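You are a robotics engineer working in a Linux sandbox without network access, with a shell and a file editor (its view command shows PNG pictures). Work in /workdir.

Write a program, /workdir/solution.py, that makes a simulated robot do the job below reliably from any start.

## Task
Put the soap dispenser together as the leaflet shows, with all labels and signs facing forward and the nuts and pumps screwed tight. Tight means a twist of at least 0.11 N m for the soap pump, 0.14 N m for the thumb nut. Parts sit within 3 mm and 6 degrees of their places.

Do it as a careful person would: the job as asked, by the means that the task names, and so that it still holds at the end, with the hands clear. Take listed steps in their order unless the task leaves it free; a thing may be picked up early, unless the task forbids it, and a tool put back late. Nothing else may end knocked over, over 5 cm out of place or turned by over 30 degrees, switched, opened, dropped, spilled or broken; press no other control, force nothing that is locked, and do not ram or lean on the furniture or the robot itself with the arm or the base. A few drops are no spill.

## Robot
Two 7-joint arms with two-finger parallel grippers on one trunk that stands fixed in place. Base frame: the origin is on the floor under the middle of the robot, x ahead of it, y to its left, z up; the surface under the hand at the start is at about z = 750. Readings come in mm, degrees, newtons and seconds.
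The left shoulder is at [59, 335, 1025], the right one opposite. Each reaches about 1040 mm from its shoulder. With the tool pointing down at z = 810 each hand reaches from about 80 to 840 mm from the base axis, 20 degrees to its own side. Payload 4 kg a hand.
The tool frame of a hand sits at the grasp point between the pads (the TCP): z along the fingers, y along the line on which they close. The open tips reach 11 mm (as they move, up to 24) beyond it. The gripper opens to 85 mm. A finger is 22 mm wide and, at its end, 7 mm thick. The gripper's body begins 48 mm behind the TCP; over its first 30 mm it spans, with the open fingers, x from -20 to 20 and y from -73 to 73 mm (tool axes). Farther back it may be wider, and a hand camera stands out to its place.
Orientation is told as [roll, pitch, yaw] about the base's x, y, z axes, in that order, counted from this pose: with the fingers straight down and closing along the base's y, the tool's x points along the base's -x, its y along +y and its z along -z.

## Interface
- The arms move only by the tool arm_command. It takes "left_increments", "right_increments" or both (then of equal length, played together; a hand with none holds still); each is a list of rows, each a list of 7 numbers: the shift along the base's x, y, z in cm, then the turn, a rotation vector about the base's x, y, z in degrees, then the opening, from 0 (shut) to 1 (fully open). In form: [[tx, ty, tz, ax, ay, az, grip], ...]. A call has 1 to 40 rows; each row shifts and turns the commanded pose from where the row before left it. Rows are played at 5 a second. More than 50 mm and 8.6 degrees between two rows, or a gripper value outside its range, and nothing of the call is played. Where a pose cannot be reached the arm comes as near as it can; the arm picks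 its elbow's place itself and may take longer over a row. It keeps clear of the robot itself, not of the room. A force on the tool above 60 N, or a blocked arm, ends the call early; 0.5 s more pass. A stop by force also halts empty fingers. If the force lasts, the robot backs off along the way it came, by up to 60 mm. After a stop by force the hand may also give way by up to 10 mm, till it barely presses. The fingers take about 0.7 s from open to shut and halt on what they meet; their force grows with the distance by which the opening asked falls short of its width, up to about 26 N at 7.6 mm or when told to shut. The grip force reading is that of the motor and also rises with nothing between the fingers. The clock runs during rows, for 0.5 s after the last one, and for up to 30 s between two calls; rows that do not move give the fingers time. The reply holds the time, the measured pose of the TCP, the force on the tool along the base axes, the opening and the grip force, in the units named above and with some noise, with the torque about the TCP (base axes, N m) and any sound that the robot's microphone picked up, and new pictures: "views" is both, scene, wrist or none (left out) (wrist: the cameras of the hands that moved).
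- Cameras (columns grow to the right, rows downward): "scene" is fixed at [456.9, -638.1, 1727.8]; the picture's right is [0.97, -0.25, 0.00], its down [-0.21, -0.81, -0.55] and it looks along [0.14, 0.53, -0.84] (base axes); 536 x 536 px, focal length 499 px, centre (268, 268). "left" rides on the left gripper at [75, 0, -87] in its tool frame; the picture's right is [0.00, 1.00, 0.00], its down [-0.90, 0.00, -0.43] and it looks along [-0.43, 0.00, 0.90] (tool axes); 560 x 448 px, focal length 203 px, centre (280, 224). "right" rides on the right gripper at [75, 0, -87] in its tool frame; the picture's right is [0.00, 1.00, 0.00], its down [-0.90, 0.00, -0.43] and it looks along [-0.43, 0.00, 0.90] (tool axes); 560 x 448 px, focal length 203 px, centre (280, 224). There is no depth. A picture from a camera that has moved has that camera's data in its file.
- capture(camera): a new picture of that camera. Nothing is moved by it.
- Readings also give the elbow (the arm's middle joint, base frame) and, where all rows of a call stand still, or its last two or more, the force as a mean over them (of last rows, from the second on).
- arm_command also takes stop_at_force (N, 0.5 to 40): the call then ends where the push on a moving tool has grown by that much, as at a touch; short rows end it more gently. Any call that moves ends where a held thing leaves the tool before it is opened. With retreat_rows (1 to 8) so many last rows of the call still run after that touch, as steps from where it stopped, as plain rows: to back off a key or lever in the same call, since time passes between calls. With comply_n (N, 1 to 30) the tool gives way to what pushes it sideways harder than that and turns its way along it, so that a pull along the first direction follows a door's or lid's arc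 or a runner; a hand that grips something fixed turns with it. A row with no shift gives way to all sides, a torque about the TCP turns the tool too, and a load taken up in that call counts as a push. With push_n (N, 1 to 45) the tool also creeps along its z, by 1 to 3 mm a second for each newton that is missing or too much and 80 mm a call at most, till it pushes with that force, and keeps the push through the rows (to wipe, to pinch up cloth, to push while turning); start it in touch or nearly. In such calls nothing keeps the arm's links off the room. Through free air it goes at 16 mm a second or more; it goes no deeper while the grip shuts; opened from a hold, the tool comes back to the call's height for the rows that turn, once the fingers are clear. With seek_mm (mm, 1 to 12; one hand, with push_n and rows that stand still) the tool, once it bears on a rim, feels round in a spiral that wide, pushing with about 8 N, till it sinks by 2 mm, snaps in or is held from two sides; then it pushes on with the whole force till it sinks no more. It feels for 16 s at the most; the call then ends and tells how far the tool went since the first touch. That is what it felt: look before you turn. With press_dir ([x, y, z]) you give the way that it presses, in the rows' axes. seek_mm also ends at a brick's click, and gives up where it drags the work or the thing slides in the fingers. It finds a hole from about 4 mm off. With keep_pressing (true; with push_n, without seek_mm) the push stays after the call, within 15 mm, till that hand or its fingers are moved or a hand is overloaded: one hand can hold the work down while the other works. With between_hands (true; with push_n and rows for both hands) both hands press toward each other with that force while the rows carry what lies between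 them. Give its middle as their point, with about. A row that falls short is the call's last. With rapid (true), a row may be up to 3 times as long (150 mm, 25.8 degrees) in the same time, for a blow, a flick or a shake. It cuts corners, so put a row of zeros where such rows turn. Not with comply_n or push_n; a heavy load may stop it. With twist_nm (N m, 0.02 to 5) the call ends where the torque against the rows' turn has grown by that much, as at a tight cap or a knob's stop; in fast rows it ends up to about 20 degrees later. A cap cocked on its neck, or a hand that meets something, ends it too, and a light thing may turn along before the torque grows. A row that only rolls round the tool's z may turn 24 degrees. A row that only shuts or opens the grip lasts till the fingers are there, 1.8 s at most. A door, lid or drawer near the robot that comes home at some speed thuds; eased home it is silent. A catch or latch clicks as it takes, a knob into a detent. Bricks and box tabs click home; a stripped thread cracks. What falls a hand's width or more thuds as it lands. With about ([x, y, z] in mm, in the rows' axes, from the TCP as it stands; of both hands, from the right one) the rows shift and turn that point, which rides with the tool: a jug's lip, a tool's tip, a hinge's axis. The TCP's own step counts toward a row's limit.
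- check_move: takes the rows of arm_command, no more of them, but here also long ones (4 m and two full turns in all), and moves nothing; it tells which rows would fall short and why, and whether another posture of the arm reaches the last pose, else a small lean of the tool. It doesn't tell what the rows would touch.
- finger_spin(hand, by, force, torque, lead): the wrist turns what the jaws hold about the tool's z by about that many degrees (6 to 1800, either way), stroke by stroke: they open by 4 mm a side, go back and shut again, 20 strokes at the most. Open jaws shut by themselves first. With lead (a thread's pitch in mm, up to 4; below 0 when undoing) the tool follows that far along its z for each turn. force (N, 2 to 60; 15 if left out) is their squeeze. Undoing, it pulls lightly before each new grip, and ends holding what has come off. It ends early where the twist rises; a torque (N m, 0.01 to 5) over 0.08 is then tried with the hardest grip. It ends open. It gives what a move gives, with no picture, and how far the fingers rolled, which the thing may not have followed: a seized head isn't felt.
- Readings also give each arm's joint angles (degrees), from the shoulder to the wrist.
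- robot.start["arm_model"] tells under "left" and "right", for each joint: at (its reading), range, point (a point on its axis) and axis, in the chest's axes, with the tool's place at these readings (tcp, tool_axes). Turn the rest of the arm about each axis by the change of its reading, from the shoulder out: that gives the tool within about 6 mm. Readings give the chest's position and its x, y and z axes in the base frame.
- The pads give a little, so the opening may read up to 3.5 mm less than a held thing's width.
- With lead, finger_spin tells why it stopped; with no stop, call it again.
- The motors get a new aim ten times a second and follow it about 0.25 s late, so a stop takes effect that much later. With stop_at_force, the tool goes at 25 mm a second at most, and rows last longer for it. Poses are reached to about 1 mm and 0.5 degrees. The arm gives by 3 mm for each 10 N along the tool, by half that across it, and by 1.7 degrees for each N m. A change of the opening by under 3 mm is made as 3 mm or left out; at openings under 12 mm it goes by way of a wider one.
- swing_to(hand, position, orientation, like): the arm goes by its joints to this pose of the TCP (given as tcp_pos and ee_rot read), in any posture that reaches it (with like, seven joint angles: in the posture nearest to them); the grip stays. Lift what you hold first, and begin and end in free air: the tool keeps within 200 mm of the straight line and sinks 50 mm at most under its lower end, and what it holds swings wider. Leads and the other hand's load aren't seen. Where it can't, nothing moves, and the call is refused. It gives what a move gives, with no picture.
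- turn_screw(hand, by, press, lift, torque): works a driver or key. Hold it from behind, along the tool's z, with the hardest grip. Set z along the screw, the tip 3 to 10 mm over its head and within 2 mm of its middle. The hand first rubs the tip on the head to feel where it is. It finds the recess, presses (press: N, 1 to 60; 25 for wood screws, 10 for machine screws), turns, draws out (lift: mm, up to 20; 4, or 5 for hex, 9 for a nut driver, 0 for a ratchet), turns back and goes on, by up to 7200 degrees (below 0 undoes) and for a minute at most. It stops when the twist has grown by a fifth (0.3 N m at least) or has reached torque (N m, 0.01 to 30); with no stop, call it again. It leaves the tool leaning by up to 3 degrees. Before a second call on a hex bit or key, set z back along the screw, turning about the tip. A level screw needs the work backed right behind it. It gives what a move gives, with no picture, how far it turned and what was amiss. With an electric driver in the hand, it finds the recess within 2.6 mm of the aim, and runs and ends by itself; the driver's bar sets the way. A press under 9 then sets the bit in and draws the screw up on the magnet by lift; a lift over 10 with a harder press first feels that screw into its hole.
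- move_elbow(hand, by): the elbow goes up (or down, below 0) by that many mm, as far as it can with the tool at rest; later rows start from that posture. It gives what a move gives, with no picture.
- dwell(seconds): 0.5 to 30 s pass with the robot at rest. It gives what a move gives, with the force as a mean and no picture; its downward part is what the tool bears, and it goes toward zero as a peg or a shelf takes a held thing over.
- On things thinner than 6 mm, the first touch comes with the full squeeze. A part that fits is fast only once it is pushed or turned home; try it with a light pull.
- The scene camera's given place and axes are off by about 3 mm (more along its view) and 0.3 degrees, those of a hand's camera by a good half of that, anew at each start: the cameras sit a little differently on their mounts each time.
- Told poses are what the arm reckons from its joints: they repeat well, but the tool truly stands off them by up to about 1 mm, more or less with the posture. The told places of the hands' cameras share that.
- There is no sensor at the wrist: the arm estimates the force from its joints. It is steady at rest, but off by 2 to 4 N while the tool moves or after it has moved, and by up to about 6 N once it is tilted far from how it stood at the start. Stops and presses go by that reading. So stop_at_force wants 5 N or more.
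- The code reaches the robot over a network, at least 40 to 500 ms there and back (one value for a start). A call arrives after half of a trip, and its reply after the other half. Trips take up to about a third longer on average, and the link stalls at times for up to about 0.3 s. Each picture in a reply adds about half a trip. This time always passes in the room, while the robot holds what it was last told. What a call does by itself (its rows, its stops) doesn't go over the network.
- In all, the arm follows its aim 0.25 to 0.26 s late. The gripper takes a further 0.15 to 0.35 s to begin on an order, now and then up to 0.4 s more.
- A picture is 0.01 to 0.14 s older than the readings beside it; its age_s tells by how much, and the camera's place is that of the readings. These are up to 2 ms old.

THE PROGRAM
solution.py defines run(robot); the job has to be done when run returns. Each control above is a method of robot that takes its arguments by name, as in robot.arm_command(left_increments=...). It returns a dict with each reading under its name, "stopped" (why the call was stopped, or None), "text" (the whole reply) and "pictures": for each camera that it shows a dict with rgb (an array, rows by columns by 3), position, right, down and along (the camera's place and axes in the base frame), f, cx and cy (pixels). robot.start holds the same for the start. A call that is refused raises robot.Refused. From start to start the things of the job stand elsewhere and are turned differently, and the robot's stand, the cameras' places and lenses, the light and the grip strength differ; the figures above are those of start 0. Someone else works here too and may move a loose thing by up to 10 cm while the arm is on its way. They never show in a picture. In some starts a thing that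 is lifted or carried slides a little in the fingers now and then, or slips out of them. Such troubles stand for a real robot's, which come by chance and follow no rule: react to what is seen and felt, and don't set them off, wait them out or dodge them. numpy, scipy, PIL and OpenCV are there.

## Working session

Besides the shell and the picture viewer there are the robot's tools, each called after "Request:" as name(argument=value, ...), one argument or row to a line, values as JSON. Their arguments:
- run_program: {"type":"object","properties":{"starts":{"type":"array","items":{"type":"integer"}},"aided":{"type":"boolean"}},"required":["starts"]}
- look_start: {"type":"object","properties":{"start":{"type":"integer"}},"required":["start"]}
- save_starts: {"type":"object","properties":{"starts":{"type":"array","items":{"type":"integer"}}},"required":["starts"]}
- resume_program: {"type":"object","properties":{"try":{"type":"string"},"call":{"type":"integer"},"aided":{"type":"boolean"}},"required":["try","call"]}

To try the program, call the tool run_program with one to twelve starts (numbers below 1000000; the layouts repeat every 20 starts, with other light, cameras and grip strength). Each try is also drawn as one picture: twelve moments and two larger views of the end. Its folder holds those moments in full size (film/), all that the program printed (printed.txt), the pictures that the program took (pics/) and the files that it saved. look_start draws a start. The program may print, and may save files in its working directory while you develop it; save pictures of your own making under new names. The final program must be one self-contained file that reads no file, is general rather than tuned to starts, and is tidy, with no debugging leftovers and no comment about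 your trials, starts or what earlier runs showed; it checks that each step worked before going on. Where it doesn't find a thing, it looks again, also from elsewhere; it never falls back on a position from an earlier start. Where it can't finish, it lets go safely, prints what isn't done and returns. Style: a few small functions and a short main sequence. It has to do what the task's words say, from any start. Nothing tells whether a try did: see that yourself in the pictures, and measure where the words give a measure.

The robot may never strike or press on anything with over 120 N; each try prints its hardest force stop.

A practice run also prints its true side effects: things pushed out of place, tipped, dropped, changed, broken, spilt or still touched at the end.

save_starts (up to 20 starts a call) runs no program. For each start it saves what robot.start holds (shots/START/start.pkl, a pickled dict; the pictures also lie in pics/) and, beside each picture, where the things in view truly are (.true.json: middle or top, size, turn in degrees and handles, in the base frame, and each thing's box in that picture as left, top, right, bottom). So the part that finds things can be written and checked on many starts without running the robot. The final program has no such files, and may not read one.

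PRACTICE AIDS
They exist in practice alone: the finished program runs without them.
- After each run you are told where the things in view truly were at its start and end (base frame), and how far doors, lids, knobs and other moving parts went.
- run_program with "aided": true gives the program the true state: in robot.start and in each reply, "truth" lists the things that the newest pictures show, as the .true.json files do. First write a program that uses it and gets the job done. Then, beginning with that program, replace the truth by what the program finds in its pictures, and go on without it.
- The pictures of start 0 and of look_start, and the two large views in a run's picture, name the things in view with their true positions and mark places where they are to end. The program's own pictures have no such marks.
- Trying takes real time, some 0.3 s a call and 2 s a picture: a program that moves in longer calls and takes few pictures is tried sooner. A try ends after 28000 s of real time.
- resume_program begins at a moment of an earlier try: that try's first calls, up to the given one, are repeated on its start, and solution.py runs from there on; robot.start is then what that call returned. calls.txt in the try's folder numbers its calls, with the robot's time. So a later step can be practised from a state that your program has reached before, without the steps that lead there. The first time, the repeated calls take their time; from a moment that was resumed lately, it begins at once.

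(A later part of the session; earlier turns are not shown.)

```bash
cd /workdir && cat src/d_find* src/e_things*
```

```text
# ---------------------------------------------------------------- finding

def evidence(views, colour, z):
    """A map in 4 mm cells of what the views agree on at one height: a colour, or else edges as complex squares."""
    total, count = 0, 0.7
    for view in views:
        layer = view.from_above(view.tints(colour)[..., 0] if colour else np.log(view.light[..., 1] + 0.01), z)
        if not colour:
            across, along = np.gradient(layer)
            layer = (across + 1j * along) ** 2 / (across ** 2 + along ** 2 + 0.004)
        clear = cv2.erode(view.from_above(view.clear, z), np.ones((3, 3))) > 0.99
        total, count = total + clear * layer, count + np.float32(clear)
    return np.pad(gaussian_filter(total / count, 1.2 if colour else 1.6).reshape(CELLS[0], 2, -1, 2).mean((1, 3)), 64)


def template(thing, rest):
    """What a resting thing should show, as (point, colour, weight): its edges, its colour inside and none around."""
    points, along = thing.shape.outline(apply(inv(rest), (0, -50, 500)))
    points, heading = apply(rest, points), along @ rest[:3, :3].T @ (1, -1j, 0)
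    spread = shuffled(np.unique(np.c_[points // 5, abs(heading.real) > 0.7], axis=0, return_index=True)[1])
    chosen = np.r_[spread[abs(heading[spread].real) > 0.7][:80], spread[abs(heading[spread].imag) > 0.45][:60]]
    terms = [(points[k], None, -(heading[k] / abs(heading[k])) ** 2 / len(chosen)) for k in chosen]
    if thing.colour:
        for points, weight in (thing.core, 1), (thing.halo, -1.15):
            points = [point for point in apply(rest, points) if point[2] > 0]
            terms += [(point, thing.colour, weight / len(points)) for point in points]
    return terms


def sweep(thing, rest, yaws, views):
    """Tries a resting thing all over the table, or around where it was, and yields its likeliest poses."""
    scores, layer = np.zeros((len(yaws), *CELLS), np.float32), lru_cache(None)(partial(evidence, views))
    cells = CORNER + 4 * np.indices(CELLS).transpose(1, 2, 0)
    if thing.loose:
        scores[:, np.min([norm(cells - shoulder[:2], axis=2) for shoulder in SHOULDERS.values()], 0) > 770] = -np.inf
    if thing.pose is not None:
        scores[:, norm(cells - thing.pose[:2, 3], axis=2) > 170] = -np.inf
    for point, colour, weight in template(thing, rest):
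        for score, turn in zip(scores, np.exp(1j * np.radians(yaws))):
            cell = complex(*point[:2]) * turn / 4 + 64 + 64j
            window = layer(colour, TABLE + round(point[2] / 6) * 6)[round(cell.real):, round(cell.imag):]
            score += (window[:CELLS[0], :CELLS[1]] * (weight if colour else complex(weight / turn ** 2))).real
    for _ in range(thing.tries):
        k, i, j = np.unravel_index(scores.argmax(), scores.shape)
        yield frame((*cells[i, j], TABLE)) @ spin(yaws[k]) @ rest
        scores[abs(wrap(np.array(yaws) - yaws[k])) < 25, max(i - 4, 0):i + 5, max(j - 4, 0):j + 5] = -np.inf


def contrast(part, pose, views, others):
    """From 0 to 1, how much more of its colour shows on a part than on the table around it. A pale shade counts less."""
    low, high = part.colour
    inside, outside, core = [[(0, 0)]], [[(0, 0)] * 20], apply(pose, part.core)
    for view in views:
        eye, tints = view.camera[:3, 3], view.tints(part.colour, ((low[0], 0.7 * low[1], low[2]), high))
        rays = apply(pose, part.halo) - eye
        behind = eye + rays * (TABLE - eye[2]) / np.minimum(rays[:, 2:], -1)
        inside.append(view.probe(tints, core, others))
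        outside.append(view.probe(tints, behind, [*others, (part.shape, pose)]))
    return np.clip((np.concatenate(inside).mean(0) - np.concatenate(outside).mean(0) - (0, 0.25)).max() / 0.6, 0, 1)


def judge(thing, guess, views, others, coloured=True):
    """Fits a thing near a guess in each of its stances. Returns the quality and the pose of the best."""
    options = []
    for start, sway, favour in thing.stances(guess):
        share, pose = fit(thing.shape, start, views, others, frame(apply(start, thing.middle)), sway)
        inside = thing.loose and any((shape.distance(apply(inv(at) @ pose, thing.core)) < 0).mean() > 0.25 for shape, at in others)
        tint = contrast(thing, pose, views, others) if thing.colour and coloured else 1
        options.append((0 if inside else (share + favour) * tint, pose))
    return best(options)


def marking(part, pose, views, others):
    """From -1 to 1, whether a part's label, text or hole shows where it should; 0 if that side is out of sight."""
    votes, weights, others = [0], [0.3], [*others, (part.shape, pose)]
    for view in views:
        sight = apply(inv(pose), view.camera[:3, 3]) - part.mark.mean(0)
        mark, plain = (view.probe(view.rgb, apply(pose, points), others).min(1) for points in (part.mark, part.plain))
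        if min(len(mark), len(plain)) > 3:
            votes.append(np.clip(np.log((mark.mean() + 0.02) / (np.median(plain) + 0.02)) / part.boldness - 1, -1, 1))
            weights.append(max(sight @ part.facing / norm(sight) - 0.3, 0) * (300 / norm(sight)) ** 2)
    return np.average(votes, weights=weights)


# ---------------------------------------------------------------- the parts

GREEN = ((88, 0.22, 0.15), (168, 2, 9))
ORANGE = ((12, 0.47, 0.3), (35, 2, 9))
PURPLE = ((252, 0.2, 0.15), (340, 2, 9))
GOLD = ((36, 0.44, 0.2), (62, 2, 9))
BLACK = ((-9, -1, -1), (369, 0.35, 0.6))

Grip = namedtuple("Grip", "pose width opening cost reach", defaults=[0])


class Target(namedtuple("Target", "base place cost socket", defaults=(0, True))):
    @property
    def pose(self):
        return self.base.pose @ self.place


def grips(middle, depth, width, slack, yaws, tilts=(0,), cost=0, aside=0, turn=(0, 0, 0)):
    """Poses of the tool on a part, its finger tips reaching by a depth beyond a middle point."""
    return [Grip(frame(middle, turn) @ spin(yaw) @ frame(turn=(0, 180 + tilt, 0))
                 @ frame((aside * np.sign(tilt), 0, depth - finger_tip(width))), width, width + slack, cost + abs(tilt) / 20)
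            for yaw in yaws for tilt in tilts]


def slants(*angles):
    return [*angles, *(-angle for angle in angles)]


class Thing:
    """Something on the table. It may ride on a base, and then moves with it."""
    loose, middle, tries, rests = False, (0, 0, 0), 2, [(frame(), range(0, 360, 3))]

    def __init__(self, name, shape, colour=None):
        self.name, self.shape, self.colour = name, shape, colour
        self.pose, self.base, self.tightened = None, None, False

    def expected(self):
        return [] if self.pose is None else [self.pose]

    def stances(self, guess):
        """The ways to fit the thing near a guess: the first pose, how far it may sway, and how much it is favoured."""
        return [(guess, (6, 6, 0.001, 0.001, 0.001, 6), 0)]


class Part(Thing):
    """A part: its place on the stand, how deep it slides in, and how high it rests there until it is screwed down."""
    loose, tries, label, turns, thread, drop = True, 4, (0, 0), [0], 0, 0
    holders, places, leans, faces = [], [], [], []
    mark, plain, facing, boldness = np.zeros((1, 3)), np.zeros((1, 3)), (0, 0, 1), 1
    twist, sidestep, snug, lies_level = 0.5, 0, 0.1, True

    def __init__(self, name, colour, stand, place, store):
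        super().__init__(name, self.shape, colour)
        self.stand, self.place, self.store, self.origin, self.tried = stand, frame(place), store, None, []
        points = shuffled(grid(*map(steps, self.shape.cloud.min(0) - 12, self.shape.cloud.max(0) + 12, [2] * 3)))
        distance, bare = self.shape.distance(points), (points[:, 2] < self.label[0]) | (points[:, 2] > self.label[1])
        self.core, self.halo = points[bare & (abs(distance + 2) < 1.5)][:60], points[abs(distance - 9) < 3][:90]

    def seats(self):
        """The holders on its store and, once it has been handled, its place on the stand."""
        holders = [self.store.pose @ holder for holder in self.holders if self.store.pose is not None]
        return holders + [self.stand.pose @ self.place] * (self.origin is not None)

    def expected(self):
        return super().expected() or [lifted(seat, z) for seat in self.seats() for z in {0, self.thread}]

    def stances(self, guess):
        level, stances = levelled(guess, self.middle), [(guess, (5, 5, 2, 9, 9, 6), -0.07)]
        if apart(level, guess)[1] > 6:
            stances.append((guess, (5, 5, 2, 1, 1, 6), -0.02))
        if self.lies_level or abs(guess[2, 2]) > 0.9:
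            heights = np.array([TABLE, TABLE + 8]) - apply(level, self.shape.corners)[:, 2].min()
            stances.append((level, (6, 6, 2, 0.001, 0.001, 6), 0))
            stances += [(lifted(level, height), (6, 6, 0.1, 0.001, 0.001, 6), 0.04) for height in heights if abs(height) < 3.5]
        for seat in self.seats():
            shift, turn = between(frame(), levelled(inv(seat) @ guess, self.middle))
            if norm(shift) < self.thread + 8 and guess[2, 2] > 0.9:
                height, yaw = (shift[2], turn[2]) if self.thread else (0, round(turn[2] / 90) * 90)
                sink, twist, favour = (1, 6, 0.06) if self.thread else (0.1, 0.2, self.snug)
                stances.append((lifted(seat, height) @ spin(yaw), (0.15, 0.15, sink, 0.01, 0.01, twist), favour))
        return stances

    def offset(self):
        """How far the part is shifted and turned from its place, in the stand's axes."""
        return between(self.place, inv(self.stand.pose) @ self.pose)

    def in_place(self):
        """Whether the part sits in its place, screwed down or not."""
        shift, turn = self.offset()
        if self.thread:
            return norm(shift[:2]) < 5 and -5 < shift[2] < self.thread + 4 and self.pose[2, 2] > 0.97
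        return norm(shift) < 3 and self.pose[2, 2] > 0.995 and min(abs(wrap(turn[2] - yaw)) for yaw in self.turns) < 20

    def finished(self):
        return self.in_place()

    def lookalikes(self, pose):
        """The poses that are easily mistaken for one another."""
        return [pose]

    def compare(self, pose, views, others):
        """How well a lookalike fits, and its pose. If they all have the same outline, only the marking tells."""
        return 0, pose

    def refine(self, views, others):
        """Measures more finely what matters most about the part."""

    def targets(self):
        return [Target(self.stand, lifted(self.place, self.thread + self.drop) @ spin(turn)) for turn in self.turns]

    def layings(self):
        """The ways to lay the part down, as lean, twist and cost: the more upright the better."""
        now, twist = norm(tipping(self.pose[:3, 2], UP)), np.degrees(np.arctan2(*self.pose[2, :2]))
        return [(lean, twist, (lean > 45) * lean / 4) for lean in {min(lean, now) for lean in self.leans}]

    def spots(self):
        """Where the part can be put down on its store in order to be taken anew."""
        for holder, yaw in product(self.holders, range(0, 360, 45 if self.thread else 180)):
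            yield Target(self.store, holder @ spin(yaw))
        for (x, y), (lean, twist, cost), yaw in product(self.places, self.layings(), range(-180, 180, 45)):
            pose = spin(yaw) @ frame(turn=(lean, 0, 0)) @ spin(twist) @ frame(np.negative(self.middle))
            height = 8 - apply(pose, self.shape.corners)[:, 2].min()
            yield Target(self.store, frame((x, y, height)) @ pose, cost + (lean > 45) * abs(yaw) / 16, False)


class Bottle(Part):
    shape, middle, depth, label = BOTTLE, (0, 0, 67), 22, (36, 96)
    rests = [(frame((0, 0, 4)), range(0, 90, 10)), (frame((0, 52, 27), (90, 0, 0)), range(0, 360, 10))]
    grips = (grips((0, 0, 120), 11, 24, 16, range(0, 360, 15))
             + grips((0, 0, 82), 12, 48, 12, range(0, 360, 90), slants(30, 45, 60, 75), 2)
             + [grip for z, depth in product((25, 45, 65, 90), (5, -7))
                for grip in grips((0, 0, z), depth, 48, 10, range(0, 360, 90), slants(75, 90, 105), 5 - depth / 4)])
    places, leans = grid((-75, 0, 75), (0, 50)), (0, 90)
    mark, plain = (grid(steps(-15, 15, 5), [-24], zs) for zs in ((50, 58, 66, 74, 82), (30, 34, 97)))
    facing, boldness, twist = (0, -1, 0), 0.25, 3

    def lookalikes(self, pose):
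        return [pose @ spin(angle) for angle in range(0, 360, 90)]


class Plate(Part):
    shape, middle, depth, turns = PLATE, (0, 0, 4), 23, [0, 180]
    sidestep, drop = 95, 6
    rests = [(frame((0, 0, z)), range(0, 180, 3)) for z in (20, 3)]
    grips = grips((0, 0, 4), 11, 44, 14, (0, 180)) + grips((0, 0, 4), 3, 44, 14, (0, 180), cost=30)


class Nut(Part):
    shape, middle, depth, turns = NUT, (0, 0, 7), 1, range(0, 360, 45)
    thread, lead, sweep, overhang = 6.5, 1, 230, 0
    rests, places, leans = [(frame((0, 0, z)), [0]) for z in (0, 9, 126)], grid((-70, 0, 70), [-60]), (0, 35, 90, 112)
    grips = (grips((0, 0, 7), 4.5, 22, 12, range(0, 360, 10))
             + grips((0, 0, 7), 2, 22, 10, range(0, 360, 10), slants(*range(15, 181, 15)), 4, 5)
             + grips((0, 0, 7), 4.5, 22, 10, range(0, 360, 10), slants(60, 75, 90, 105), -1, 2))
    mark, plain = grid((-1, 0, 1), (-1, 0, 1), [0]), grid((-5, 5), (-5, -3, 3, 5), [0])
    facing, boldness = (0, 0, -1), -0.2

    def lookalikes(self, pose):
        turns = [spin(yaw) @ frame(turn=(lean, 0, 0)) for lean in (0, 30, 86, 180) for yaw in range(0, 360, 30 if lean % 180 else 360)]
        others = [frame(apply(pose, self.middle)) @ turn @ frame(np.negative(self.middle)) for turn in turns]
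        return [pose] if self.in_place() else [pose, *others]

    def compare(self, pose, views, others):
        return judge(self, pose, views, others)

    def finished(self):
        return self.tightened

    def targets(self):
        return super().targets() if self.pose[2, 2] > 0.98 else []


class Pump(Part):
    shape, middle, depth, holders = PUMP, (0, 0, 20), 101, [frame((x, 40, 118)) for x in (-70, 0, 70)]
    thread, lead, sweep, overhang = 6, 3, 180, 55
    started, undone, allowance = False, False, 17
    rests = ([(frame((0, 0, z), (0, 95 * k, 0)), range(0, 360, 10)) for z in (15, 24, 142) for k in (-1, 1)]
             + [(frame((0, 0, z), (0, tilt, 0)), range(0, 360, 30)) for z, tilt in ((50, 180), (148, 14))])
    grips = (grips((0, 0, 9), 7, 32, 14, (90, 270))
             + grips((0, 0, 9), 7, 32, 14, (60, 75, 105, 120, 240, 255, 285, 300), cost=1)
             + grips((0, 0, 13.5), 4, 32, 12, range(0, 360, 15), slants(*range(30, 136, 15)), 2)
             + grips((0, 0, 13.5), 4, 32, 40, [0, 180, *slants(15, 30, 150, 165)], slants(*range(30, 106, 15)), 3))
    places, twist, lies_level = grid((-60, 0, 60), [-55]), 3, False

    def targets(self):
        return [Target(self.stand, lifted(self.place, self.thread) @ spin(yaw), 15 * bool(yaw)) for yaw in range(0, 360, 30)]

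    def layings(self):
        return [(90, twist, 50) for twist in (90, -90)]

    def lookalikes(self, pose):
        return [pose @ spin(angle) for angle in range(0, 360, 20)]

    def compare(self, pose, views, others):
        return judge(self, pose, views, others, coloured=False)

    def refine(self, views, others):
        """The spout's direction is taken from each picture by itself, as each is a little off in its own way."""
        poses = [fit(self.shape, self.pose, [view], others, self.pose, (2, 2, 1, 0.01, 0.01, 6))[1] for view in views]
        self.pose = self.pose @ spin(np.median([between(frame(), inv(self.pose) @ pose)[1][2] for pose in poses]))

    def finished(self):
        shift, turn = self.offset()
        return self.tightened and shift[2] < 1.6 and abs(turn[2]) < 4


class Sign(Part):
    shape, middle, depth, holders = SIGN, (0, 0, 14), 8, [frame((x, -75, 8)) for x in (-72, 0, 72)]
    rests = [(frame((0, 0, z), turn) @ frame((0, 0, -14)), range(0, 180, 10))
             for turn, heights in (((90, 0, 0), (2, 10, 18)), ((0, 0, 0), (14, 22, 32)), ((0, 90, 0), (26, 34))) for z in heights]
    grips = (grips((0, 0, 18), 4, 52, 6, (90, 270), [0, *slants(24, 30, 45, 60)])
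             + grips((0, 0, 24), 1.3, 52, 6, (90, 270), slants(45, 60), 6, -10)
             + grips((0, 0, 4), 1.3, 52, 6, (90, 270), slants(120, 135), 3, 10)
             + [grip for z in (2, 14, 26) for grip in grips((0, 0, z), 1.5, 52, 6, (90, 270), slants(90), 3)]
             + [grip for x, side in product((-22, 0, 22), (-90, 90))
                for grip in grips((x, 0, 14), 1.4, 28, 10, (0, 180), (0, 45, -45), 8, -10, (side, 0, 0))])
    places = grid((-60, 0, 60), [30])
    mark, plain = (grid(steps(-16, 16, 2), [-2], zs) for zs in ((17, 18, 19), (12, 13, 23, 24)))
    facing, faces, boldness, snug = (0, -1, 0), (0, 180), 0.33, 0.25

    def lookalikes(self, pose):
        inverted = [pose @ frame((0, 0, 28), (0, 180, 0))] * bool(self.origin is not None or pose[2, 2] < 0.9)
        return [start @ spin(angle) for start in (pose, *inverted) for angle in (0, 180)]

    def layings(self):
        return [(90, 180, 45), (90, 0, 60)]
```

```bash
cd /workdir && cat src/f_arm* src/g_bench*
```

```text
# ---------------------------------------------------------------- moving

SAFE = 950
DOWN = frame(turn=(0, 180, 0))
STILL = np.zeros(6)


def upright(position, yaw):
    return frame(position) @ spin(yaw) @ DOWN


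def attitude(tool):
    """A tool's pose as six numbers: its position, how it leans, and its yaw."""
    lean = tipping(-UP, tool[:3, 2])
    level = frame(turn=-lean) @ tool
    return np.r_[tool[:3, 3], lean[:2], np.degrees(np.arctan2(-level[0, 1], level[1, 1]))]


class Arm:
    """One arm with its camera, and the part that it holds."""

    def __init__(self, robot, side):
        self.robot, self.side, self.sign = robot, side, 1 if side == "left" else -1
        self.shoulder, self.mount, self.white, self.entry = SHOULDERS[side], MOUNT, None, None
        self.aim, self.opening, self.part, self.hold, self.width = frame(), 85, None, None, 0
        self.read(robot.start)

    def read(self, reply):
        position, angles, self.gap, self.joints = (
            reply[f"{self.side}_{name}"] for name in ("tcp_pos", "ee_rot", "finger_gap", "joint angles"))
        self.tool = frame(position, Rotation.from_euler("xyz", angles, degrees=True).as_rotvec(degrees=True)) @ DOWN
        self.reply, self.roll = reply, -self.sign * self.joints[6]
        if reply.get("stopped") or max(apart(self.aim, self.tool)) > 2:
            self.aim = self.tool
        if self.part:
            self.part.pose = self.tool @ self.hold
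        if self.part and self.gap < self.width - 5:
            self.part.pose, self.part = None, None
            raise Trouble("it slipped out of the fingers")
        return reply.get("stopped")

    def posture(self, tool):
        """About how the wrist would be rolled and bent at a pose, and how far from the shoulder it would be."""
        wrist = apply(tool, (0, 0, -310)) - self.shoulder
        stretch, ahead = norm(wrist), unit(wrist)
        along, above = (421 ** 2 - 314 ** 2 + stretch ** 2) / (2 * stretch), unit(UP - ahead * ahead[2])
        outward = 0.99 * above + 0.14 * self.sign * unit(np.array([-ahead[1], ahead[0], 0]))
        forearm = unit(wrist - along * ahead - np.sqrt(max(421 ** 2 - along ** 2, 0)) * outward) @ tool[:3, :3]
        return np.degrees(np.arctan2(forearm[1], forearm[0])), np.degrees(np.arccos(forearm[2])), stretch

    def strain(self, tool):
        """How awkward a pose and the way down to it are for the arm; endless if it is out of reach."""
        _, bend, stretch = self.posture(tool)
        to_other_shoulder = norm(apply(tool, (0, 0, -310)) - self.shoulder * (1, -1, 1))
        if bend < 108 and 255 < stretch < 712 and to_other_shoulder > 150 and tool[1, 3] * self.sign > -290:
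            rolls, bends, _ = np.transpose([self.posture(lifted(tool, z)) for z in (0, 70, 140, 200)])
            roll = abs(rolls).max() / 150
            return roll ** 4 + roll ** 12 / 2 + (20 / (bends.min() + 5)) ** 2 + ((stretch - 490) / 200) ** 2
        return np.inf

    def rolled(self, position, roll):
        """The upright pose at which the wrist has a given roll."""
        return upright(position, roll - self.posture(upright(position, 0))[0])

    def lowest(self, tool):
        """The lowest point of the hand and of what it holds."""
        points = hand_shape(round(self.gap), True).corners
        points = apply(tool, np.r_[points, apply(self.hold, self.part.shape.corners)] if self.part else points)
        return points[points[:, 2] < points[:, 2].min() + 1].mean(0)

    def aloft(self, tool, height=SAFE):
        return lifted(tool, max(height - self.lowest(tool)[2], 0))

    def eased(self, tool):
        """A pose that bends the wrist too much or is too far off is leant towards the shoulder, about its lowest point."""
        pivot = self.lowest(tool)
        while np.greater(self.posture(tool)[1:], (111, 714)).any() and tool[2, 2] < -0.3:
            axis = unit(np.cross(apply(tool, (0, 0, -310)) - pivot, self.shoulder - pivot))
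            tool = frame(pivot, 0.5 * axis) @ frame(-pivot) @ tool
        return tool

    def play(self, rows, **options):
        """Plays rows of shifts and turns, and tells why they were stopped, if they were."""
        for batch in (rows[first:first + 40] for first in range(0, len(rows), 40)):
            for row in batch:
                self.aim = moved(self.aim, row[:3], row[3:])
            batch = [np.r_[row[:3] / 10, row[3:], self.opening / 85].tolist() for row in batch]
            if stopped := self.read(self.robot.arm_command(**{f"{self.side}_increments": batch}, **options)):
                return stopped

    def follow(self, poses, pace=48, **options):
        """Moves through poses and tells whether a touch ended that early."""
        rows, at = [], self.aim
        for pose in map(self.eased, poses):
            shift, turn = between(at, pose)
            count = int(max(norm(shift) / pace, norm(turn) / 8.4)) + 1
            rows, at = rows + [np.r_[shift, turn] / count] * count, pose
        blocked = bool(self.play(rows + [STILL], **options)) or max(apart(self.tool, at)) > (5 if options else 15)
        if blocked and not options:
            raise Blocked("the arm fell short")
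        self.aim = moved(self.aim, *(0.3 * miss for miss in between(self.aim, self.tool)))
        return blocked

    def lower(self, tool, pace=5):
        """Goes to a pose from straight above, and tells whether it touched something first."""
        way = [lifted(tool, z) for z in steps(max(self.tool[2, 3] - tool[2, 3], 0), 0, 25)]
        legs = [way[:1], way] if apart(way[0], self.tool)[0] > 3 else [way]
        return any(self.follow(leg, pace, stop_at_force=8) for leg in legs)

    def feel(self):
        """Presses down lightly and feels around for an opening."""
        self.play([STILL] * 2, push_n=8, seek_mm=5, press_dir=[0, 0, -1])
        self.aim = self.tool

    def check_hold(self, view):
        """Learns how the held part sits in the fingers, if a picture shows that it has slid."""
        part, pads = self.part, self.tool @ frame((0, 0, finger_tip(self.gap) - 6))
        share = fit(part.shape, part.pose, [view], [], pads, (0.2, 0.2, 0.2, 0.01, 0.01, 0.01))[0]
        options = [(share + 1.5 / np.sqrt(len(view.contour(part.shape, part.pose, [])[0]) + 15), part.pose)]
        for drop, tilt in product((0, 3, 6, 10, 15), (0, -3, 3, -7, 7)) if share < 0.6 else ():
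            guess = lifted(pads @ frame(turn=(0, tilt, 0)) @ inv(pads) @ part.pose, -drop)
            share, pose = fit(part.shape, guess, [view], [], pads, (1.5, 0.3, 1, 0.5, 3, part.twist))
            options.append((share - 0.006 * (drop + abs(tilt)), pose))
        part.pose = best(options)[1]
        self.hold = inv(self.tool) @ part.pose
        view.load = [(part.shape, part.pose)]

    def reach_in(self, distance):
        """Goes on along the fingers, to under something. The hand comes back that way before it next rises."""
        if distance:
            self.entry = self.aim
            self.follow([backed(self.aim, -distance)], 5, stop_at_force=8)

    def rise(self, height=SAFE):
        if self.entry is not None:
            entry, self.entry = self.entry, None
            self.follow([entry], 8)
        if (rest := height - self.lowest(self.tool)[2]) > 5:
            self.follow([lifted(self.aim, z) for z in steps(0, rest, 45)[1:]])

    def travel(self, goal):
        """Goes up, and over everything to above a pose, turning the way round that the wrist allows."""
        self.rise()
        if abs(wrap(self.roll - self.posture(self.tool)[0])) > 25:
            self.unwind()
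        start, change = attitude(self.tool), attitude(self.aloft(goal)) - attitude(self.tool)

        def route(turn):
            span = np.r_[change[:5], turn]
            ways = start + np.outer(steps(0, 1, 1 / max(norm(span[:3]) / 45, norm(span[3:]) / 8, 1)), span)
            return [self.aloft(frame(way[:3], (*way[3:5], 0)) @ spin(way[5]) @ DOWN) for way in ways]

        rolls = np.unwrap([self.roll, *(self.posture(tool)[0] for tool in route(wrap(change[5])))], period=360)
        self.follow(route(wrap(change[5]) - 360 * int(rolls[-1] / 195))[1:])

    def tool_at(self, joints):
        """Where the tool is at some joint angles."""
        model, tool = self.robot.start["arm_model"][self.side], frame(self.robot.start["chest position"])
        for at, point, axis, angle in zip(model["at"], model["point"], model["axis"], joints):
            tool = tool @ frame(point, np.multiply(axis, angle - at)) @ frame(np.negative(point))
        return tool @ frame(model["tcp"], Rotation.from_matrix(model["tool_axes"]).inv().as_rotvec(degrees=True))

    def unwind(self):
        """Swings into the usual posture, with the elbow up. A wrist that is bent backwards is first led through straight."""
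        with suppress(Blocked):
            self.rise(SAFE + 60)
        if self.joints[5] < -10:
            with suppress(Blocked):
                self.follow(map(self.tool_at, np.linspace(self.joints, [0, 10, 0, 80, 0, 90, 0], 30)), 30)
        angles = Rotation.from_matrix((self.tool @ DOWN)[:3, :3]).as_euler("xyz", degrees=True)
        like = [0, 20, 0, 80, 0, 80, -self.sign * float(self.posture(self.tool)[0])]
        with suppress(self.robot.Refused):
            self.read(self.robot.swing_to(hand=self.side, position=self.tool[:3, 3].tolist(), orientation=angles.tolist(), like=like))

    def park(self):
        spot = upright((430, 510 * self.sign, 1110), 180)
        if apart(self.tool, spot)[0] > 10:
            self.travel(spot)
            self.unwind()

    def set_fingers(self, opening):
        self.opening = opening
        self.play([STILL] * 2)


# ---------------------------------------------------------------- the table

SURE, ENOUGH = 0.55, 0.42
Plan = namedtuple("Plan", "arm grip target")


def crowding(tool, opening, cloud, way=-UP):
    """What it costs to bring the hand straight to a pose past a cloud of points; endless if it would hit one."""
    hand, cost = hand_shape(opening, True), 0
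    swept = np.r_[apply(tool, hand.corners), apply(tool, hand.corners) - 300 * way]
    if swept[:, 2].min() < TABLE + 0.5:
        return np.inf
    points = cloud[((cloud > swept.min(0) - 15) & (cloud < swept.max(0) + 15)).all(1)]
    for margin, price in (12, 0.5), (6, 1), (3, 2), (1.5, 3), (0, 25), (-2.5, np.inf):
        points = hand.meets(tool, points, margin, way)
        cost += price if len(points) else 0
    return cost


class Bench:
    """Both arms, and what is known of the things on the table."""

    def __init__(self, robot):
        self.arms = [Arm(robot, side) for side in ("left", "right")]
        self.active, self.refused = None, robot.Refused
        self.stand = stand = Thing("stand", STAND)
        board, rack, self.rest = Thing("refill board", BOARD), Thing("pump board", RACK), Thing("plate rest", REST)
        kinds = ("shampoo", GREEN, -70), ("conditioner", ORANGE, 0), ("body wash", PURPLE, 70)
        self.plate = Plate("lock plate", None, stand, (0, 16, 118), self.rest)
        self.parts = [*(Bottle(f"{kind} refill", colour, stand, (x, 16, 12), board) for kind, colour, x in kinds),
                      self.plate,
                      Nut("left thumb nut", GOLD, stand, (-125, 16, 126), rack),
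                      Nut("right thumb nut", GOLD, stand, (125, 16, 126), rack),
                      *(Pump(f"{kind} pump", BLACK, stand, (x, 16, 132), rack) for kind, _, x in kinds),
                      *(Sign(f"{kind} sign", colour, stand, (x, -35, 12), board) for kind, colour, x in kinds)]
        self.things = [self.stand, board, rack, Thing("leaflet", LEAFLET), *self.parts, self.rest]

    def others(self, *skipped):
        held = [arm.part for arm in self.arms]
        return [(thing.shape, thing.pose) for thing in self.things if thing.pose is not None and thing not in (*skipped, *held)]

    def cloud(self, *skipped):
        """Points on the things; of those close above each other only the highest."""
        points = np.concatenate([np.zeros((0, 3))] + [apply(pose, shape.cloud) for shape, pose in self.others(*skipped)])
        points = points[np.argsort(-points[:, 2])]
        return points[np.unique(points // (0.7, 0.7, 15) @ (1e6, 1e2, 1), return_index=True)[1]]

    def move(self, thing, pose):
        for rider in self.parts:
            if rider.base is thing and rider.pose is not None:
                rider.pose = pose @ inv(thing.pose) @ rider.pose
        thing.pose = pose

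    def use(self, arm):
        self.arms[arm.sign > 0].park()
        self.active = arm
        return arm

    def park(self):
        for arm in self.arms:
            arm.park()
        return True

    def look(self, arm):
        arm.play([STILL], views="wrist")
        view = View(arm, arm.reply["pictures"][arm.side])
        if arm.part:
            arm.check_hold(view)
        return view

    def look_from(self, arm, tool, opening=85):
        self.use(arm).rise()
        arm.opening = opening
        arm.travel(tool)
        if arm.tool[2, 3] > tool[2, 3] + 10 and arm.lower(tool):
            raise Trouble("something is in the way")
        return self.look(arm)

    def in_sight(self, thing, views):
        """Whether enough of a thing should show for a fit."""
        count = sum(len(view.contour(thing.shape, thing.pose, self.others(thing))[0]) for view in views)
        return count > (25 if thing.loose else 100)

    def find(self, thing, views):
        """Fits a thing where it is expected or else anywhere on the table, and tells whether it was found."""
        others = self.others(thing)
        quality, pose = best(judge(thing, guess, views, others) for guess in thing.expected())
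        if quality < SURE and not thing.tightened:
            rival = best(judge(thing, guess, views, others) for rest in thing.rests for guess in sweep(thing, *rest, views))
            quality, pose = rival if rival[0] > quality + 0.06 else (quality, pose)
        if quality > ENOUGH:
            self.move(thing, pose)
        return quality > ENOUGH

    def orient(self, part, views):
        """Picks the likeliest of a part's lookalike poses, and tells whether it is clearly the one."""
        others, habit = self.others(part), 0.1 if part.base is self.stand and not part.thread else 0.02
        options = [part.compare(pose, views, others) for pose in part.lookalikes(part.pose)]
        options = [(quality + 0.25 * marking(part, pose, views, others) - habit * (apart(pose, part.pose)[1] > 12), pose)
                   for quality, pose in options if quality > best(options)[0] - 0.12]
        merit, part.pose = best(options)
        pointer = unit(part.mark.mean(0) - part.middle)
        return all(merit > other + 0.1 for other, pose in options if (pose[:3, :3] @ pointer) @ (part.pose[:3, :3] @ pointer) < 0.65)

    def overview(self):
        views = []
        for arm in self.arms:
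            own = [self.look_from(arm, upright((x, y * arm.sign, 1060), yaw * arm.sign))
                   for x, y, yaw in ((450, 120, 90), (540, 260, 180), (450, 330, 270))]
            table = grid(steps(330, 600, 10), steps(-200, 150, 10), [TABLE])
            arm.white = np.median(np.concatenate([view.probe(view.rgb, table, []) for view in own]), 0)
            views += own
        return views

    def calibrate(self, arm, views):
        things = [thing for thing in self.things[:3] if self.find(thing, views)]
        close = [self.look_from(arm, arm.rolled(self.stand.pose[:3, 3] + 225 * UP, roll * arm.sign), opening)
                 for roll, opening in ((120, 85), (0, 50), (-120, 20))]
        calibrate(arm, things, close + [view for view in views if view.arm is arm], self.others)

    def survey(self):
        """Looks over the whole table and finds everything that is not on the stand yet."""
        views = self.overview()
        if not self.find(self.stand, views):
            raise Trouble("the stand is not to be seen")
        for arm in self.arms[::-1]:
            if arm.mount is MOUNT:
                self.calibrate(arm, views)
        self.find(self.stand, views)
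        for thing in self.things[1:-1]:
            if thing.base is not self.stand and not self.find(thing, views):
                thing.pose = None
        for part in self.parts:
            if part.base is not self.stand and part.pose is not None:
                self.orient(part, views)
                self.seat(part)
        if self.rest.pose is None and self.plate.pose is not None:
            self.rest.pose = lifted(self.plate.pose, TABLE - self.plate.pose[2, 3])
        return True

    def seat(self, part):
        """Notes what a part stands on."""
        points = apply(part.pose, part.shape.cloud)
        touched = (base for base in (self.stand, part.store)
                   if base.pose is not None and base.shape.distance(apply(inv(base.pose), points)).min() < 2.5)
        part.base = self.stand if part.in_place() else next(touched, None)

    def vantages(self, part):
        """Poses from which to see a part from all round: first from safely above, then from as low as there is room."""
        middle, cloud = apply(part.pose, part.middle), self.cloud()
        arm = min(self.arms, key=lambda arm: arm.posture(upright(middle, 0))[2] - 80 * (arm is self.active))
        faces = [np.clip(arm.sign * arm.posture(part.pose @ upright(part.middle, yaw + 90))[0], -150, 150) for yaw in part.faces]
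        for rolls, heights in ((110, -110, 0), [975]), ((*faces, -50, 50, 145, -145, 0), steps(middle[2] + 70, 975, 30)):
            for roll in rolls:
                side = arm.rolled(middle, roll * arm.sign) @ frame((60, 0, 0))
                tools = (arm.eased(lifted(side, height - middle[2])) for height in heights)
                tool = next((tool for tool in tools if arm.posture(tool)[2] > 260 and crowding(tool, 85, cloud) == 0), None)
                if tool is not None and exposed((tool @ MOUNT)[:3, 3], apply(part.pose, part.core), self.others(part)).mean() > 0.2:
                    yield arm, tool

    def inspect(self, part):
        """Looks at a part from around it until it is clear how it lies. Tells whether it was there."""
        views = []
        for arm, tool in self.vantages(part):
            views.append(self.look_from(arm, tool))
            if len(views) > 1:
                if not all(self.find(thing, views) for thing in (part.base, part) if thing):
                    return False
                if self.orient(part, views):
                    part.refine(views, self.others(part))
                    break
        self.seat(part)
        return len(views) > 1

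    def search(self, part):
        """Looks for a part from close by, all over the table."""
        for arm, y, x in product(self.arms[::-1], (430, 260, 90), (620, 380)):
            part.pose = None
            views = [self.look_from(arm, arm.rolled((x, y * arm.sign, 990), roll)) for roll in (90, -90)]
            if self.find(part, views) and self.inspect(part):
                return True

    def locate(self, part):
        """Makes sure of where a part is, and searches for it if it has gone."""
        if part.pose is None or not (self.inspect(part) or part.tightened):
            part.pose, part.base = None, None
            self.survey()
            if not (part.pose is not None and self.inspect(part) or self.search(part)):
                raise Trouble("it is nowhere to be seen")

    def easiest(self, part, pose, targets):
        """What it costs at the least to bring a part from a pose to one of some targets, and the plan for that."""
        cloud = self.cloud(part)

        def room(grip, at):
            tool, points = at @ grip.pose, np.r_[cloud, apply(at, part.shape.cloud)]
            cost = 2 * sum(np.allclose(tool, tried, atol=(0.4, 0.4, 0.4, 60)) for tried in part.tried)
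            cost += crowding(backed(tool, grip.reach), grip.opening, points)
            return cost + crowding(tool, grip.opening, points, tool[:3, 2]) if grip.reach and cost < np.inf else cost

        slanted = [grip._replace(cost=grip.cost + 12, reach=80) for grip in part.grips if -0.85 < (pose @ grip.pose)[2, 2]]
        options, least, easiest = [], np.inf, None
        for arm, grip in product(self.arms, part.grips + slanted * (pose is part.pose) if targets else []):
            if (cost := grip.cost + arm.strain(pose @ grip.pose)) < np.inf and (cost := cost + room(grip, pose)) < np.inf:
                options += [(cost + to.cost + arm.strain(to.pose @ grip.pose), Plan(arm, grip, to)) for to in targets]
        for cost, plan in sorted(options, key=lambda option: option[0]):
            if cost < least and (cost := cost + room(plan.grip._replace(reach=0), plan.target.pose)) < least:
                least, easiest = cost, plan
        return least, easiest

    def plan(self, part):
        """How to bring a part to its place, or else to a free spot from which that is easier."""
        cost, plan = self.easiest(part, part.pose, part.targets())
        if cost > 25 and part.store.pose is not None:
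            cloud, spots = self.cloud(part), []
            for spot in part.spots():
                nearby = cloud[cloud[:, 2] > (spot.pose[2, 3] + 10 if spot.socket else TABLE + 9)]
                if not len(part.shape.meets(spot.pose, nearby, 12)) and max(apart(spot.pose, part.pose)) > 15:
                    onward = min(self.easiest(part, spot.pose, part.targets())[0], 40) if spot.socket else spot.cost
                    spots.append(spot._replace(cost=onward))
            detour, other = self.easiest(part, part.pose, spots)
            plan = other if detour + 10 < cost else plan
        return plan
```

```bash
cd /workdir && cat src/h_job* dev/debug.py dev/sum.sh
```

```text
# ---------------------------------------------------------------- the job

def home_in(bench, arm, thing, place, height):
    """Brings the hand to a height above a place on a thing, watching that thing on the way. Returns the tool's goal."""
    hold, sidestep = (lambda: arm.hold, arm.part.sidestep) if arm.part else (frame, 0)
    for _ in range(4 if arm.part else 1):
        views = []
        for side, raised in (sidestep, arm.aloft), (-sidestep, partial(lifted, height=height)):
            before = thing.pose
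            views.append(bench.look_from(arm, raised(before @ place @ inv(hold()) @ frame((0, side, 0))), arm.opening))
            if bench.in_sight(thing, views) and not bench.find(thing, views):
                raise Trouble(f"the {thing.name} is not where it was")
            if max(apart(before, thing.pose, place[:3, 3])) > 8:
                break
        else:
            return thing.pose @ place @ inv(hold())
    raise Trouble(f"the {thing.name} has been moved")


def approach(bench, arm, part, grip, guide):
    """Brings the open hand closely over a part, steering by the part itself or by its base. Returns the tool's goal."""
    bench.use(arm).set_fingers(grip.opening)
    tool, top = backed(part.pose @ grip.pose, grip.reach), apply(part.pose, part.shape.corners)[:, 2].max()
    return home_in(bench, arm, guide, inv(guide.pose) @ tool, max(top + 15 - arm.lowest(tool)[2], 0))


def grasp(arm, goal, grip):
    if arm.lower(goal) and arm.tool[2, 3] > goal[2, 3] + 2.5:
        raise Trouble("the fingers met something")
    arm.reach_in(grip.reach)
    arm.set_fingers(0)
    if abs(arm.gap - grip.width) > 3.5:
        arm.set_fingers(grip.opening)
        raise Trouble("the fingers did not close on it")


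def pick(bench, arm, part, grip):
    grasp(arm, approach(bench, arm, part, grip, part.holders and part.base or part), grip)
    arm.hold = inv(arm.tool) @ part.pose
    arm.hold[1, 3] -= apply(arm.hold, part.middle)[1]
    arm.part, arm.width, part.base = part, arm.gap, None
    part.origin = moved(part.pose, -grip.reach * arm.tool[:3, 2] * (1, 1, 0))
    if arm.follow([lifted(arm.aim, 3 if grip.reach else part.depth + 6)], 5, stop_at_force=16):
        raise Trouble("it is stuck")


def let_go(arm, opening):
    arm.part = None
    arm.set_fingers(opening)
    arm.follow([lifted(arm.aim, 25)], 8)


def insert(arm, goal, socket):
    """Lowers the held part to its goal, feeling for the way in if it catches on a rim. Tells whether it got there."""
    enough = goal[2, 3] + (min(0.6 + arm.part.depth / 3, 3.5) if socket else 7)
    arm.lower(lifted(goal, -7), 2.5)
    if socket and enough < (height := arm.tool[2, 3]) < goal[2, 3] + 15:
        arm.feel()
        if arm.tool[2, 3] < height - 1.5:
            arm.lower(lifted(arm.tool, goal[2, 3] - 7 - arm.tool[2, 3]), 2.5)
    return arm.tool[2, 3] < enough + 1


def put(bench, arm, part, grip, target):
    for x, y in (0, 0), (0, 0), (1.3, 0), (-1.3, 0), (0, 1.3), (0, -1.3):
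        if insert(arm, moved(home_in(bench, arm, target.base, target.place, part.depth + 12), (x, y, 0)), target.socket):
            part.base, part.started, part.tried = target.base, False, [] if target.socket else part.tried
            return let_go(arm, grip.opening)
    raise Trouble("it does not go in")


def drag(bench, part):
    """Slides a part that the fingers cannot get round towards the open, under the shut finger tips."""
    cloud, heights, options = bench.cloud(part), apply(part.pose, part.shape.corners)[:, 2], []
    top, nearby = np.r_[apply(part.pose, part.middle)[:2], heights.max() + finger_tip(0)], cloud[cloud[:, 2] > heights.min() + 2]
    for shift in (apply(spin(heading), (40, 0, 0)) for heading in range(0, 360, 30)):
        clutter = max(280 - top[0] - shift[0], 0) + sum(len(part.shape.meets(moved(part.pose, shift * share), nearby, margin)) * price
                                                        for share, margin, price in ((0.3, -1, 1), (1, -1, 1), (1, 20, 0.2)))
        for arm, tool in product(bench.arms, (upright(top, yaw) for yaw in range(0, 360, 30))):
            effort = sum(arm.strain(at) + crowding(at, 0, cloud) for at in (tool, moved(tool, shift)))
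            options.append((-clutter - effort, arm, tool, shift))
    merit, arm, tool, shift = best(options)
    if merit == -np.inf or part.holders and part.pose[2, 2] > 0.99:
        raise Trouble("there is no room to take it")
    bench.look_from(arm, lifted(tool, 20), 0)
    arm.lower(lifted(tool, -15), 2.5)
    arm.follow([lifted(arm.tool, -2), moved(arm.tool, shift - 2 * UP)], 4, stop_at_force=20)
    arm.rise()
    part.pose, part.base = moved(part.pose, shift), None


def recover(arm):
    """Sets a held part down where it was taken, or else just lets go, and clears off."""
    if arm.part:
        goal = arm.part.origin @ inv(arm.hold)
        arm.travel(goal)
        arm.lower(lifted(goal, -10))
    if arm.opening == 0:
        let_go(arm, min(arm.gap + 12, 85))
    arm.rise()


def roll(arm, angle, lead=0):
    """Turns the tool clockwise about its own axis, following a thread."""
    count, axis = int(abs(angle) / 22) + 1, arm.aim[:3, 2]
    if arm.play([np.r_[axis * lead / 360, axis] * angle / count] * count + [STILL]):
        raise Trouble("the turn was stopped")


def straddle(bench, part):
    """Brings the open hand over a part on its thread. Returns the arm, the grip and the tool's position for turning."""
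    _, arm, grip = best((-abs(arm.posture(part.pose @ grip.pose)[0]) / 300 - arm.strain(arm.rolled(part.pose[:3, 3], 0)), arm, grip)
                        for arm, grip in product(bench.arms, part.grips) if not grip.cost)
    position = approach(bench, arm, part, grip, bench.stand)[:3, 3]
    position[2] = apply(bench.stand.pose @ part.place, grip.pose[:3, 3])[2] + 1
    return arm, grip, position


def wind(arm, part, grip, position, angle):
    """Turns a part on its thread stroke by stroke, clockwise or back. Once it is tight, the fingers slip on it."""
    way, angle = np.sign(angle), abs(angle)
    while angle > 0:
        grasp(arm, upright(position, attitude(arm.aim)[5]), grip)
        stroke = min(angle, max(way * arm.posture(arm.tool)[0] + part.sweep / 2, 10))
        roll(arm, way * stroke, part.lead)
        arm.set_fingers(grip.opening)
        if (angle := angle - stroke) > 0:
            arm.follow([lifted(arm.aim, part.overhang)])
            roll(arm, -way * part.sweep)
    let_go(arm, grip.opening)


def clinch(arm, top):
    """Turns a nut on with the shut finger tips pressed on it, which twists harder than a grip. Returns how proud it stands."""
    arm.set_fingers(0)
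    roll(arm, arm.posture(arm.tool)[0] - 70)
    arm.follow([upright(top + (finger_tip(0) + 3) * UP, attitude(arm.aim)[5])], 8)
    stopped = any(arm.play(rows, push_n=26) for rows in ([STILL] * 5, [np.r_[0, 0, 0, -10 * UP]] * 14 + [STILL]))
    height = arm.tool[2, 3] - finger_tip(0) - top[2]
    arm.play([np.r_[10 * UP, 0, 0, 0]] * 4 + [STILL])
    if stopped:
        raise Trouble("the last turn was stopped")
    return height


def screw_nut(bench, nut):
    arm, grip, position = straddle(bench, nut)
    wind(arm, nut, grip, position, 360 * (nut.thread / nut.lead + 0.6))
    if not -1.5 < clinch(arm, apply(bench.stand.pose @ nut.place, nut.shape.corners[:, 2].max() * UP)) < 2.5:
        raise Trouble("it has not gone down its thread")
    nut.pose, nut.tightened = bench.stand.pose @ nut.place, True
    return True


def screw_pump(bench, pump):
    """The thread has two whole turns and a little more, so the spout is first turned back by that allowance."""
    yaw = pump.offset()[1][2]
    arm, grip, position = straddle(bench, pump)
    grasp(arm, upright(position + UP, attitude(arm.aim)[5]), grip)
    arm.follow([lifted(arm.aim, 3)], 1.5)
    roll(arm, yaw - pump.allowance)
    pump.started = True
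    wind(arm, pump, grip, position, 760)
    pump.pose, pump.tightened = bench.stand.pose @ pump.place, True


def undo_pump(bench, pump):
    """Unscrews a pump that has not ended up right, so that it can be started anew."""
    yaw = pump.offset()[1][2]
    arm, grip, position = straddle(bench, pump)
    if pump.tightened and pump.undone:
        pump.allowance -= np.clip(yaw / 2, -7, 7)
    pump.tightened, pump.undone = False, True
    wind(arm, pump, grip, position, yaw - 1080)
    pump.pose, pump.started = bench.stand.pose @ lifted(pump.place, pump.thread), False


def advance(bench, part):
    """Looks how far a part has got and does the next thing for it. Tells whether it was finished already."""
    bench.locate(part)
    if part.finished():
        return True
    if not (part.tightened or part.in_place()):
        if not (plan := bench.plan(part)):
            return drag(bench, part)
        arm, grip, target = plan
        part.tried += [part.pose @ grip.pose, target.pose @ grip.pose]
        pick(bench, arm, part, grip)
        put(bench, arm, part, grip, target)
    elif isinstance(part, Nut):
        return screw_nut(bench, part)
    else:
        (screw_pump if -45 < part.offset()[1][2] < 15 and not part.started else undo_pump)(bench, part)


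def persist(bench, name, step):
    """Repeats a step until it reports success or has gone wrong three times, and clears off in between."""
    troubles = 0
    for _ in range(8):
        try:
            for arm in bench.arms:
                recover(arm)
            if step():
                return True
        except (Trouble, bench.refused) as trouble:
            print(f"{name}: {trouble}")
            if (troubles := troubles + 1) == 3:
                break
    return False


def assemble(bench):
    """Works through the leaflet's steps; within a step a stubborn part waits for the others. Returns what is left."""
    waiting = list(bench.parts)
    for kind in Bottle, Plate, Nut, Pump, Sign:
        for part in 4 * bench.parts:
            if isinstance(part, kind) and part in waiting and persist(bench, part.name, partial(advance, bench, part)):
                waiting.remove(part)
        if any(isinstance(part, kind) for part in waiting):
            break
    return waiting


def run(robot):
    bench = Bench(robot)
    waiting = assemble(bench) if persist(bench, "survey", bench.survey) else bench.parts
    persist(bench, "parking", bench.park)
    print("Not done: " + ", ".join(part.name for part in waiting) if waiting else "The dispenser is complete.")


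# ================================================================ DEV WRAPPER
import time as _time, pickle as _pickle, traceback as _tb
np.set_printoptions(precision=1, suppress=True, linewidth=200)
_L = open('debug.txt', 'w'); _S = dict(t=0, n=0, truth={}, bench=None, looks=[], calls=[])
def _log(*a): print(f"[{_S['n']} {_S['t']:.0f}s]", *a, file=_L, flush=True)
def _p(T):
    if T is None: return 'None'
    return '%.1f,%.1f,%.1f y%.1f t%.1f' % (*T[:3, 3], np.degrees(np.arctan2(T[1, 0], T[0, 0])), np.degrees(np.arccos(np.clip(T[2, 2], -1, 1))))
def _tool(a): return '%s %.1f,%.1f,%.1f lean %.0f,%.0f yaw %.0f' % (a.side[0], *attitude(a.tool)) + ' roll %.0f/%.0f' % (a.roll, a.posture(a.tool)[0])
_MID = {STAND: (0, 0, 67.5), BOTTLE: (0, 0, 67.5), PLATE: (0, 0, 4), NUT: (0, 0, 7), PUMP: (0, -7.5, -26), SIGN: (0, 0, 14), BOARD: (0, 0, 8), RACK: (0, 0, 59), LEAFLET: (0, 0, 133), REST: (0, 0, 10)}
def _err(thing, pose=None):
    pose = thing.pose if pose is None else pose
    if pose is None: return ''
    key = 'soap pump' if thing.shape is PUMP else 'thumb nut' if thing.shape is NUT else thing.name
    c = apply(pose, _MID[thing.shape]); T = [t for t in _S['truth'] if key in t['name']]
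    if not T: return ''
    t = min(T, key=lambda t: norm(c - t['centre']))
    return 'ERR %s y%.0f T%d' % (c - t['centre'], wrap(np.degrees(np.arctan2(pose[1, 0], pose[0, 0])) - t['yaw']), t['tilt'])
class _Robot:
    def __init__(s, r): s.r = r; s.start = r.start; s.Refused = r.Refused
    def __getattr__(s, name):
        def call(**kw):
            try: r = getattr(s.r, name)(**kw)
            except s.r.Refused as e: _log('REFUSED', name, e); raise
            _S['n'] += 1; _S['t'] = r.get('time', _S['t'])
            if r.get('pictures'): _S['truth'] = r.get('truth', [])
            side = kw.get('hand') or ('left' if 'left_increments' in kw else 'right')
            extra = [l[:170] for l in r['text'].split('\n') if l and not l.startswith(('left_', 'right_', 'chest', 'time', 'stopped', 'strokes')) and 'allow a turn' not in l and 'picture' not in l]
            if r.get('stopped') or extra: _log('   >', name, side[0], (r.get('stopped') or '')[:100], *extra, r.get(side + '_tcp_pos'), 'F', r.get(side + '_ft_force'), r.get(side + '_ft_torque'), 'gap', r.get(side + '_finger_gap'))
            _S['calls'].append((_S['n'], name, side, {k: v for k, v in r.items() if k.startswith(side) or k in ('time', 'stopped')}))
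            return r
        return call
def _wrap(owner, name, before=None, after=None):
    get = owner.get if isinstance(owner, dict) else lambda n: getattr(owner, n)
    f = get(name)
    def g(*a, **k):
        if before: before(*a, **k)
        t0 = _time.process_time(); r = f(*a, **k); _S['cpu'] = _time.process_time() - t0
        if after: after(r, *a, **k)
        return r
    owner.__setitem__(name, g) if isinstance(owner, dict) else setattr(owner, name, g)
_G = globals(); _Q = []
_wrap(_G, 'judge', after=lambda r, *a, **k: _Q.append(r[0]))
_M = []
_wrap(_G, 'marking', after=lambda r, *a: _M.append(r))
_wrap(Bench, '__init__', after=lambda r, b, *a: _S.update(bench=b))
_wrap(Bench, 'find', lambda *a: _Q.clear(), lambda r, b, t, v: _log('  find', t.name, len(v), 'v', r, 'q %.2f/%.2f n%d' % (_Q[0] if _Q else 0, max(_Q, default=0), len(_Q)), _p(t.pose), _err(t), '%.1fs' % _S['cpu']))
_wrap(Bench, 'orient', lambda *a: (_Q.clear(), _M.clear()), lambda r, b, t, v: t.shape is not PLATE and _log('  orient', t.name, r, ' '.join('%.0f' % (100 * q) for q in sorted(_Q)[::-1][:4]), 'm', ' '.join('%.0f' % (10 * m) for m in _M[:5]), _p(t.pose), _err(t)))
def _after_look(v, b, a):
    _S['looks'].append(dict(n=_S['n'], side=a.side, tool=a.tool, gap=a.gap, mount=a.mount, white=a.white, held=a.part and a.part.name, hold=a.hold, before=_S['hold'], poses={t.name: t.pose for t in b.things}, truth=_S['truth']))
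    if a.part:
        d = between(_S['hold'], a.hold); _log(' look', _tool(a), *(('HOLD change', *d) if norm(d[0]) > .01 else ()), 'held', _err(a.part))
    else: _log(' look', _tool(a))
_wrap(Bench, 'look', lambda b, a: _S.update(hold=a.hold), _after_look)
_wrap(_G, 'drag', lambda b, p: _log('DRAG', p.name, _p(p.pose)), lambda r, b, p: _log('DRAGGED', _tool(b.active), _p(p.pose)))
_wrap(Bench, 'plan', after=lambda r, b, p: r and _log('PLAN', p.name, r[0].side, 'grip', attitude(r[1].pose), 'REACH' * bool(r[1].reach), 'to', r[2].base.name, _p(r[2].place), 'rolls %.0f %.0f' % (r[0].posture(p.pose @ r[1].pose)[0], r[0].posture(r[2].pose @ r[1].pose)[0]), '%.1fs' % _S['cpu']))
_wrap(Part, 'in_place', after=lambda r, p: _log('IN_PLACE', p.name, r, *p.offset()))
_wrap(Bench, 'survey', lambda b: _log('SURVEY'))
_wrap(Arm, 'unwind', lambda a: _log(' unwind', _tool(a), a.reply[a.side + '_joint angles']), lambda r, a: _log('     ->', _tool(a), a.reply[a.side + '_joint angles']))
_wrap(_G, 'pick', after=lambda r, b, a, p, g: _log(' picked', p.name, _tool(a), 'gap', a.gap))
_wrap(_G, 'let_go', lambda a, o: _log(' let go', _tool(a), a.part and _p(inv(_S['bench'].stand.pose) @ a.part.pose)))
for _n in ('screw_nut', 'screw_pump', 'undo_pump'): _wrap(_G, _n, lambda b, p, n=_n: _log(n.upper(), p.name, *p.offset()), lambda r, b, p: _log(' screwed', _tool(b.active)))
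_wrap(Pump, 'finished', after=lambda r, p: p.tightened and _log('FINAL', p.name, r, *p.offset(), _err(p)))
_wrap(Nut, 'finished', after=lambda r, p: p.tightened and _log('FINAL', p.name, r, *p.offset(), _err(p)))
_wrap(_G, 'clinch', lambda a, t: _log(' clinch', t), lambda r, *a: _log('FINAL nut %.1f' % r))
_wrap(_G, 'persist', lambda b, n, *a: (_log('=====', n), _S.setdefault('marks', {}).update({_S['n']: _state(b, n)})), lambda r, b, n, *a: _log('===== done', n, r))
_wrap(_G, 'insert', lambda a, g, s: _log(' insert goal %.1f,%.1f,%.1f' % tuple(g[:3, 3]), 'aim err', *between(a.aim, a.tool)), lambda r, a, g, s: _log(' inserted', r, *between(g, a.tool)))
def _state(b, name):
    return dict(name=name, arms=[{k: getattr(a, k) for k in ('mount', 'white', 'opening')} for a in b.arms],
                things=[dict({k: v for k, v in vars(t).items() if k in ('pose', 'origin', 'started', 'tightened')}, base=t.base and t.base.name) for t in b.things])
def _trouble(self, *a):
    Exception.__init__(self, *a); _log('TROUBLE', *a, '@', '<'.join(f.name for f in _tb.extract_stack()[::-1][1:9] if f.name not in ('g', '<listcomp>', '<genexpr>')))
Trouble.__init__ = _trouble
_run = run
def run(robot):
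    try: _run(_Robot(robot))
    except BaseException:
        _log(_tb.format_exc()); print(_tb.format_exc()[-500:])
    finally:
        _log('END cpu %.0f' % _time.process_time()); _pickle.dump(dict(looks=_S['looks'], calls=_S['calls'], marks=_S.get('marks')), open('looks.pkl', 'wb'))
#!/bin/bash
# compact view of a run's log
for d in "$@"; do echo "## $d"; grep -hE "TROUBLE|REFUSED|SURVEY|Error|HOLD|OFFSET|inserted False|done .* False|END|    > |${X:-zzzz}" /workdir/runs/$d/debug.txt | grep -v "changed by as much\|fingers rolled" | cut -c1-${W:-200}; done
```

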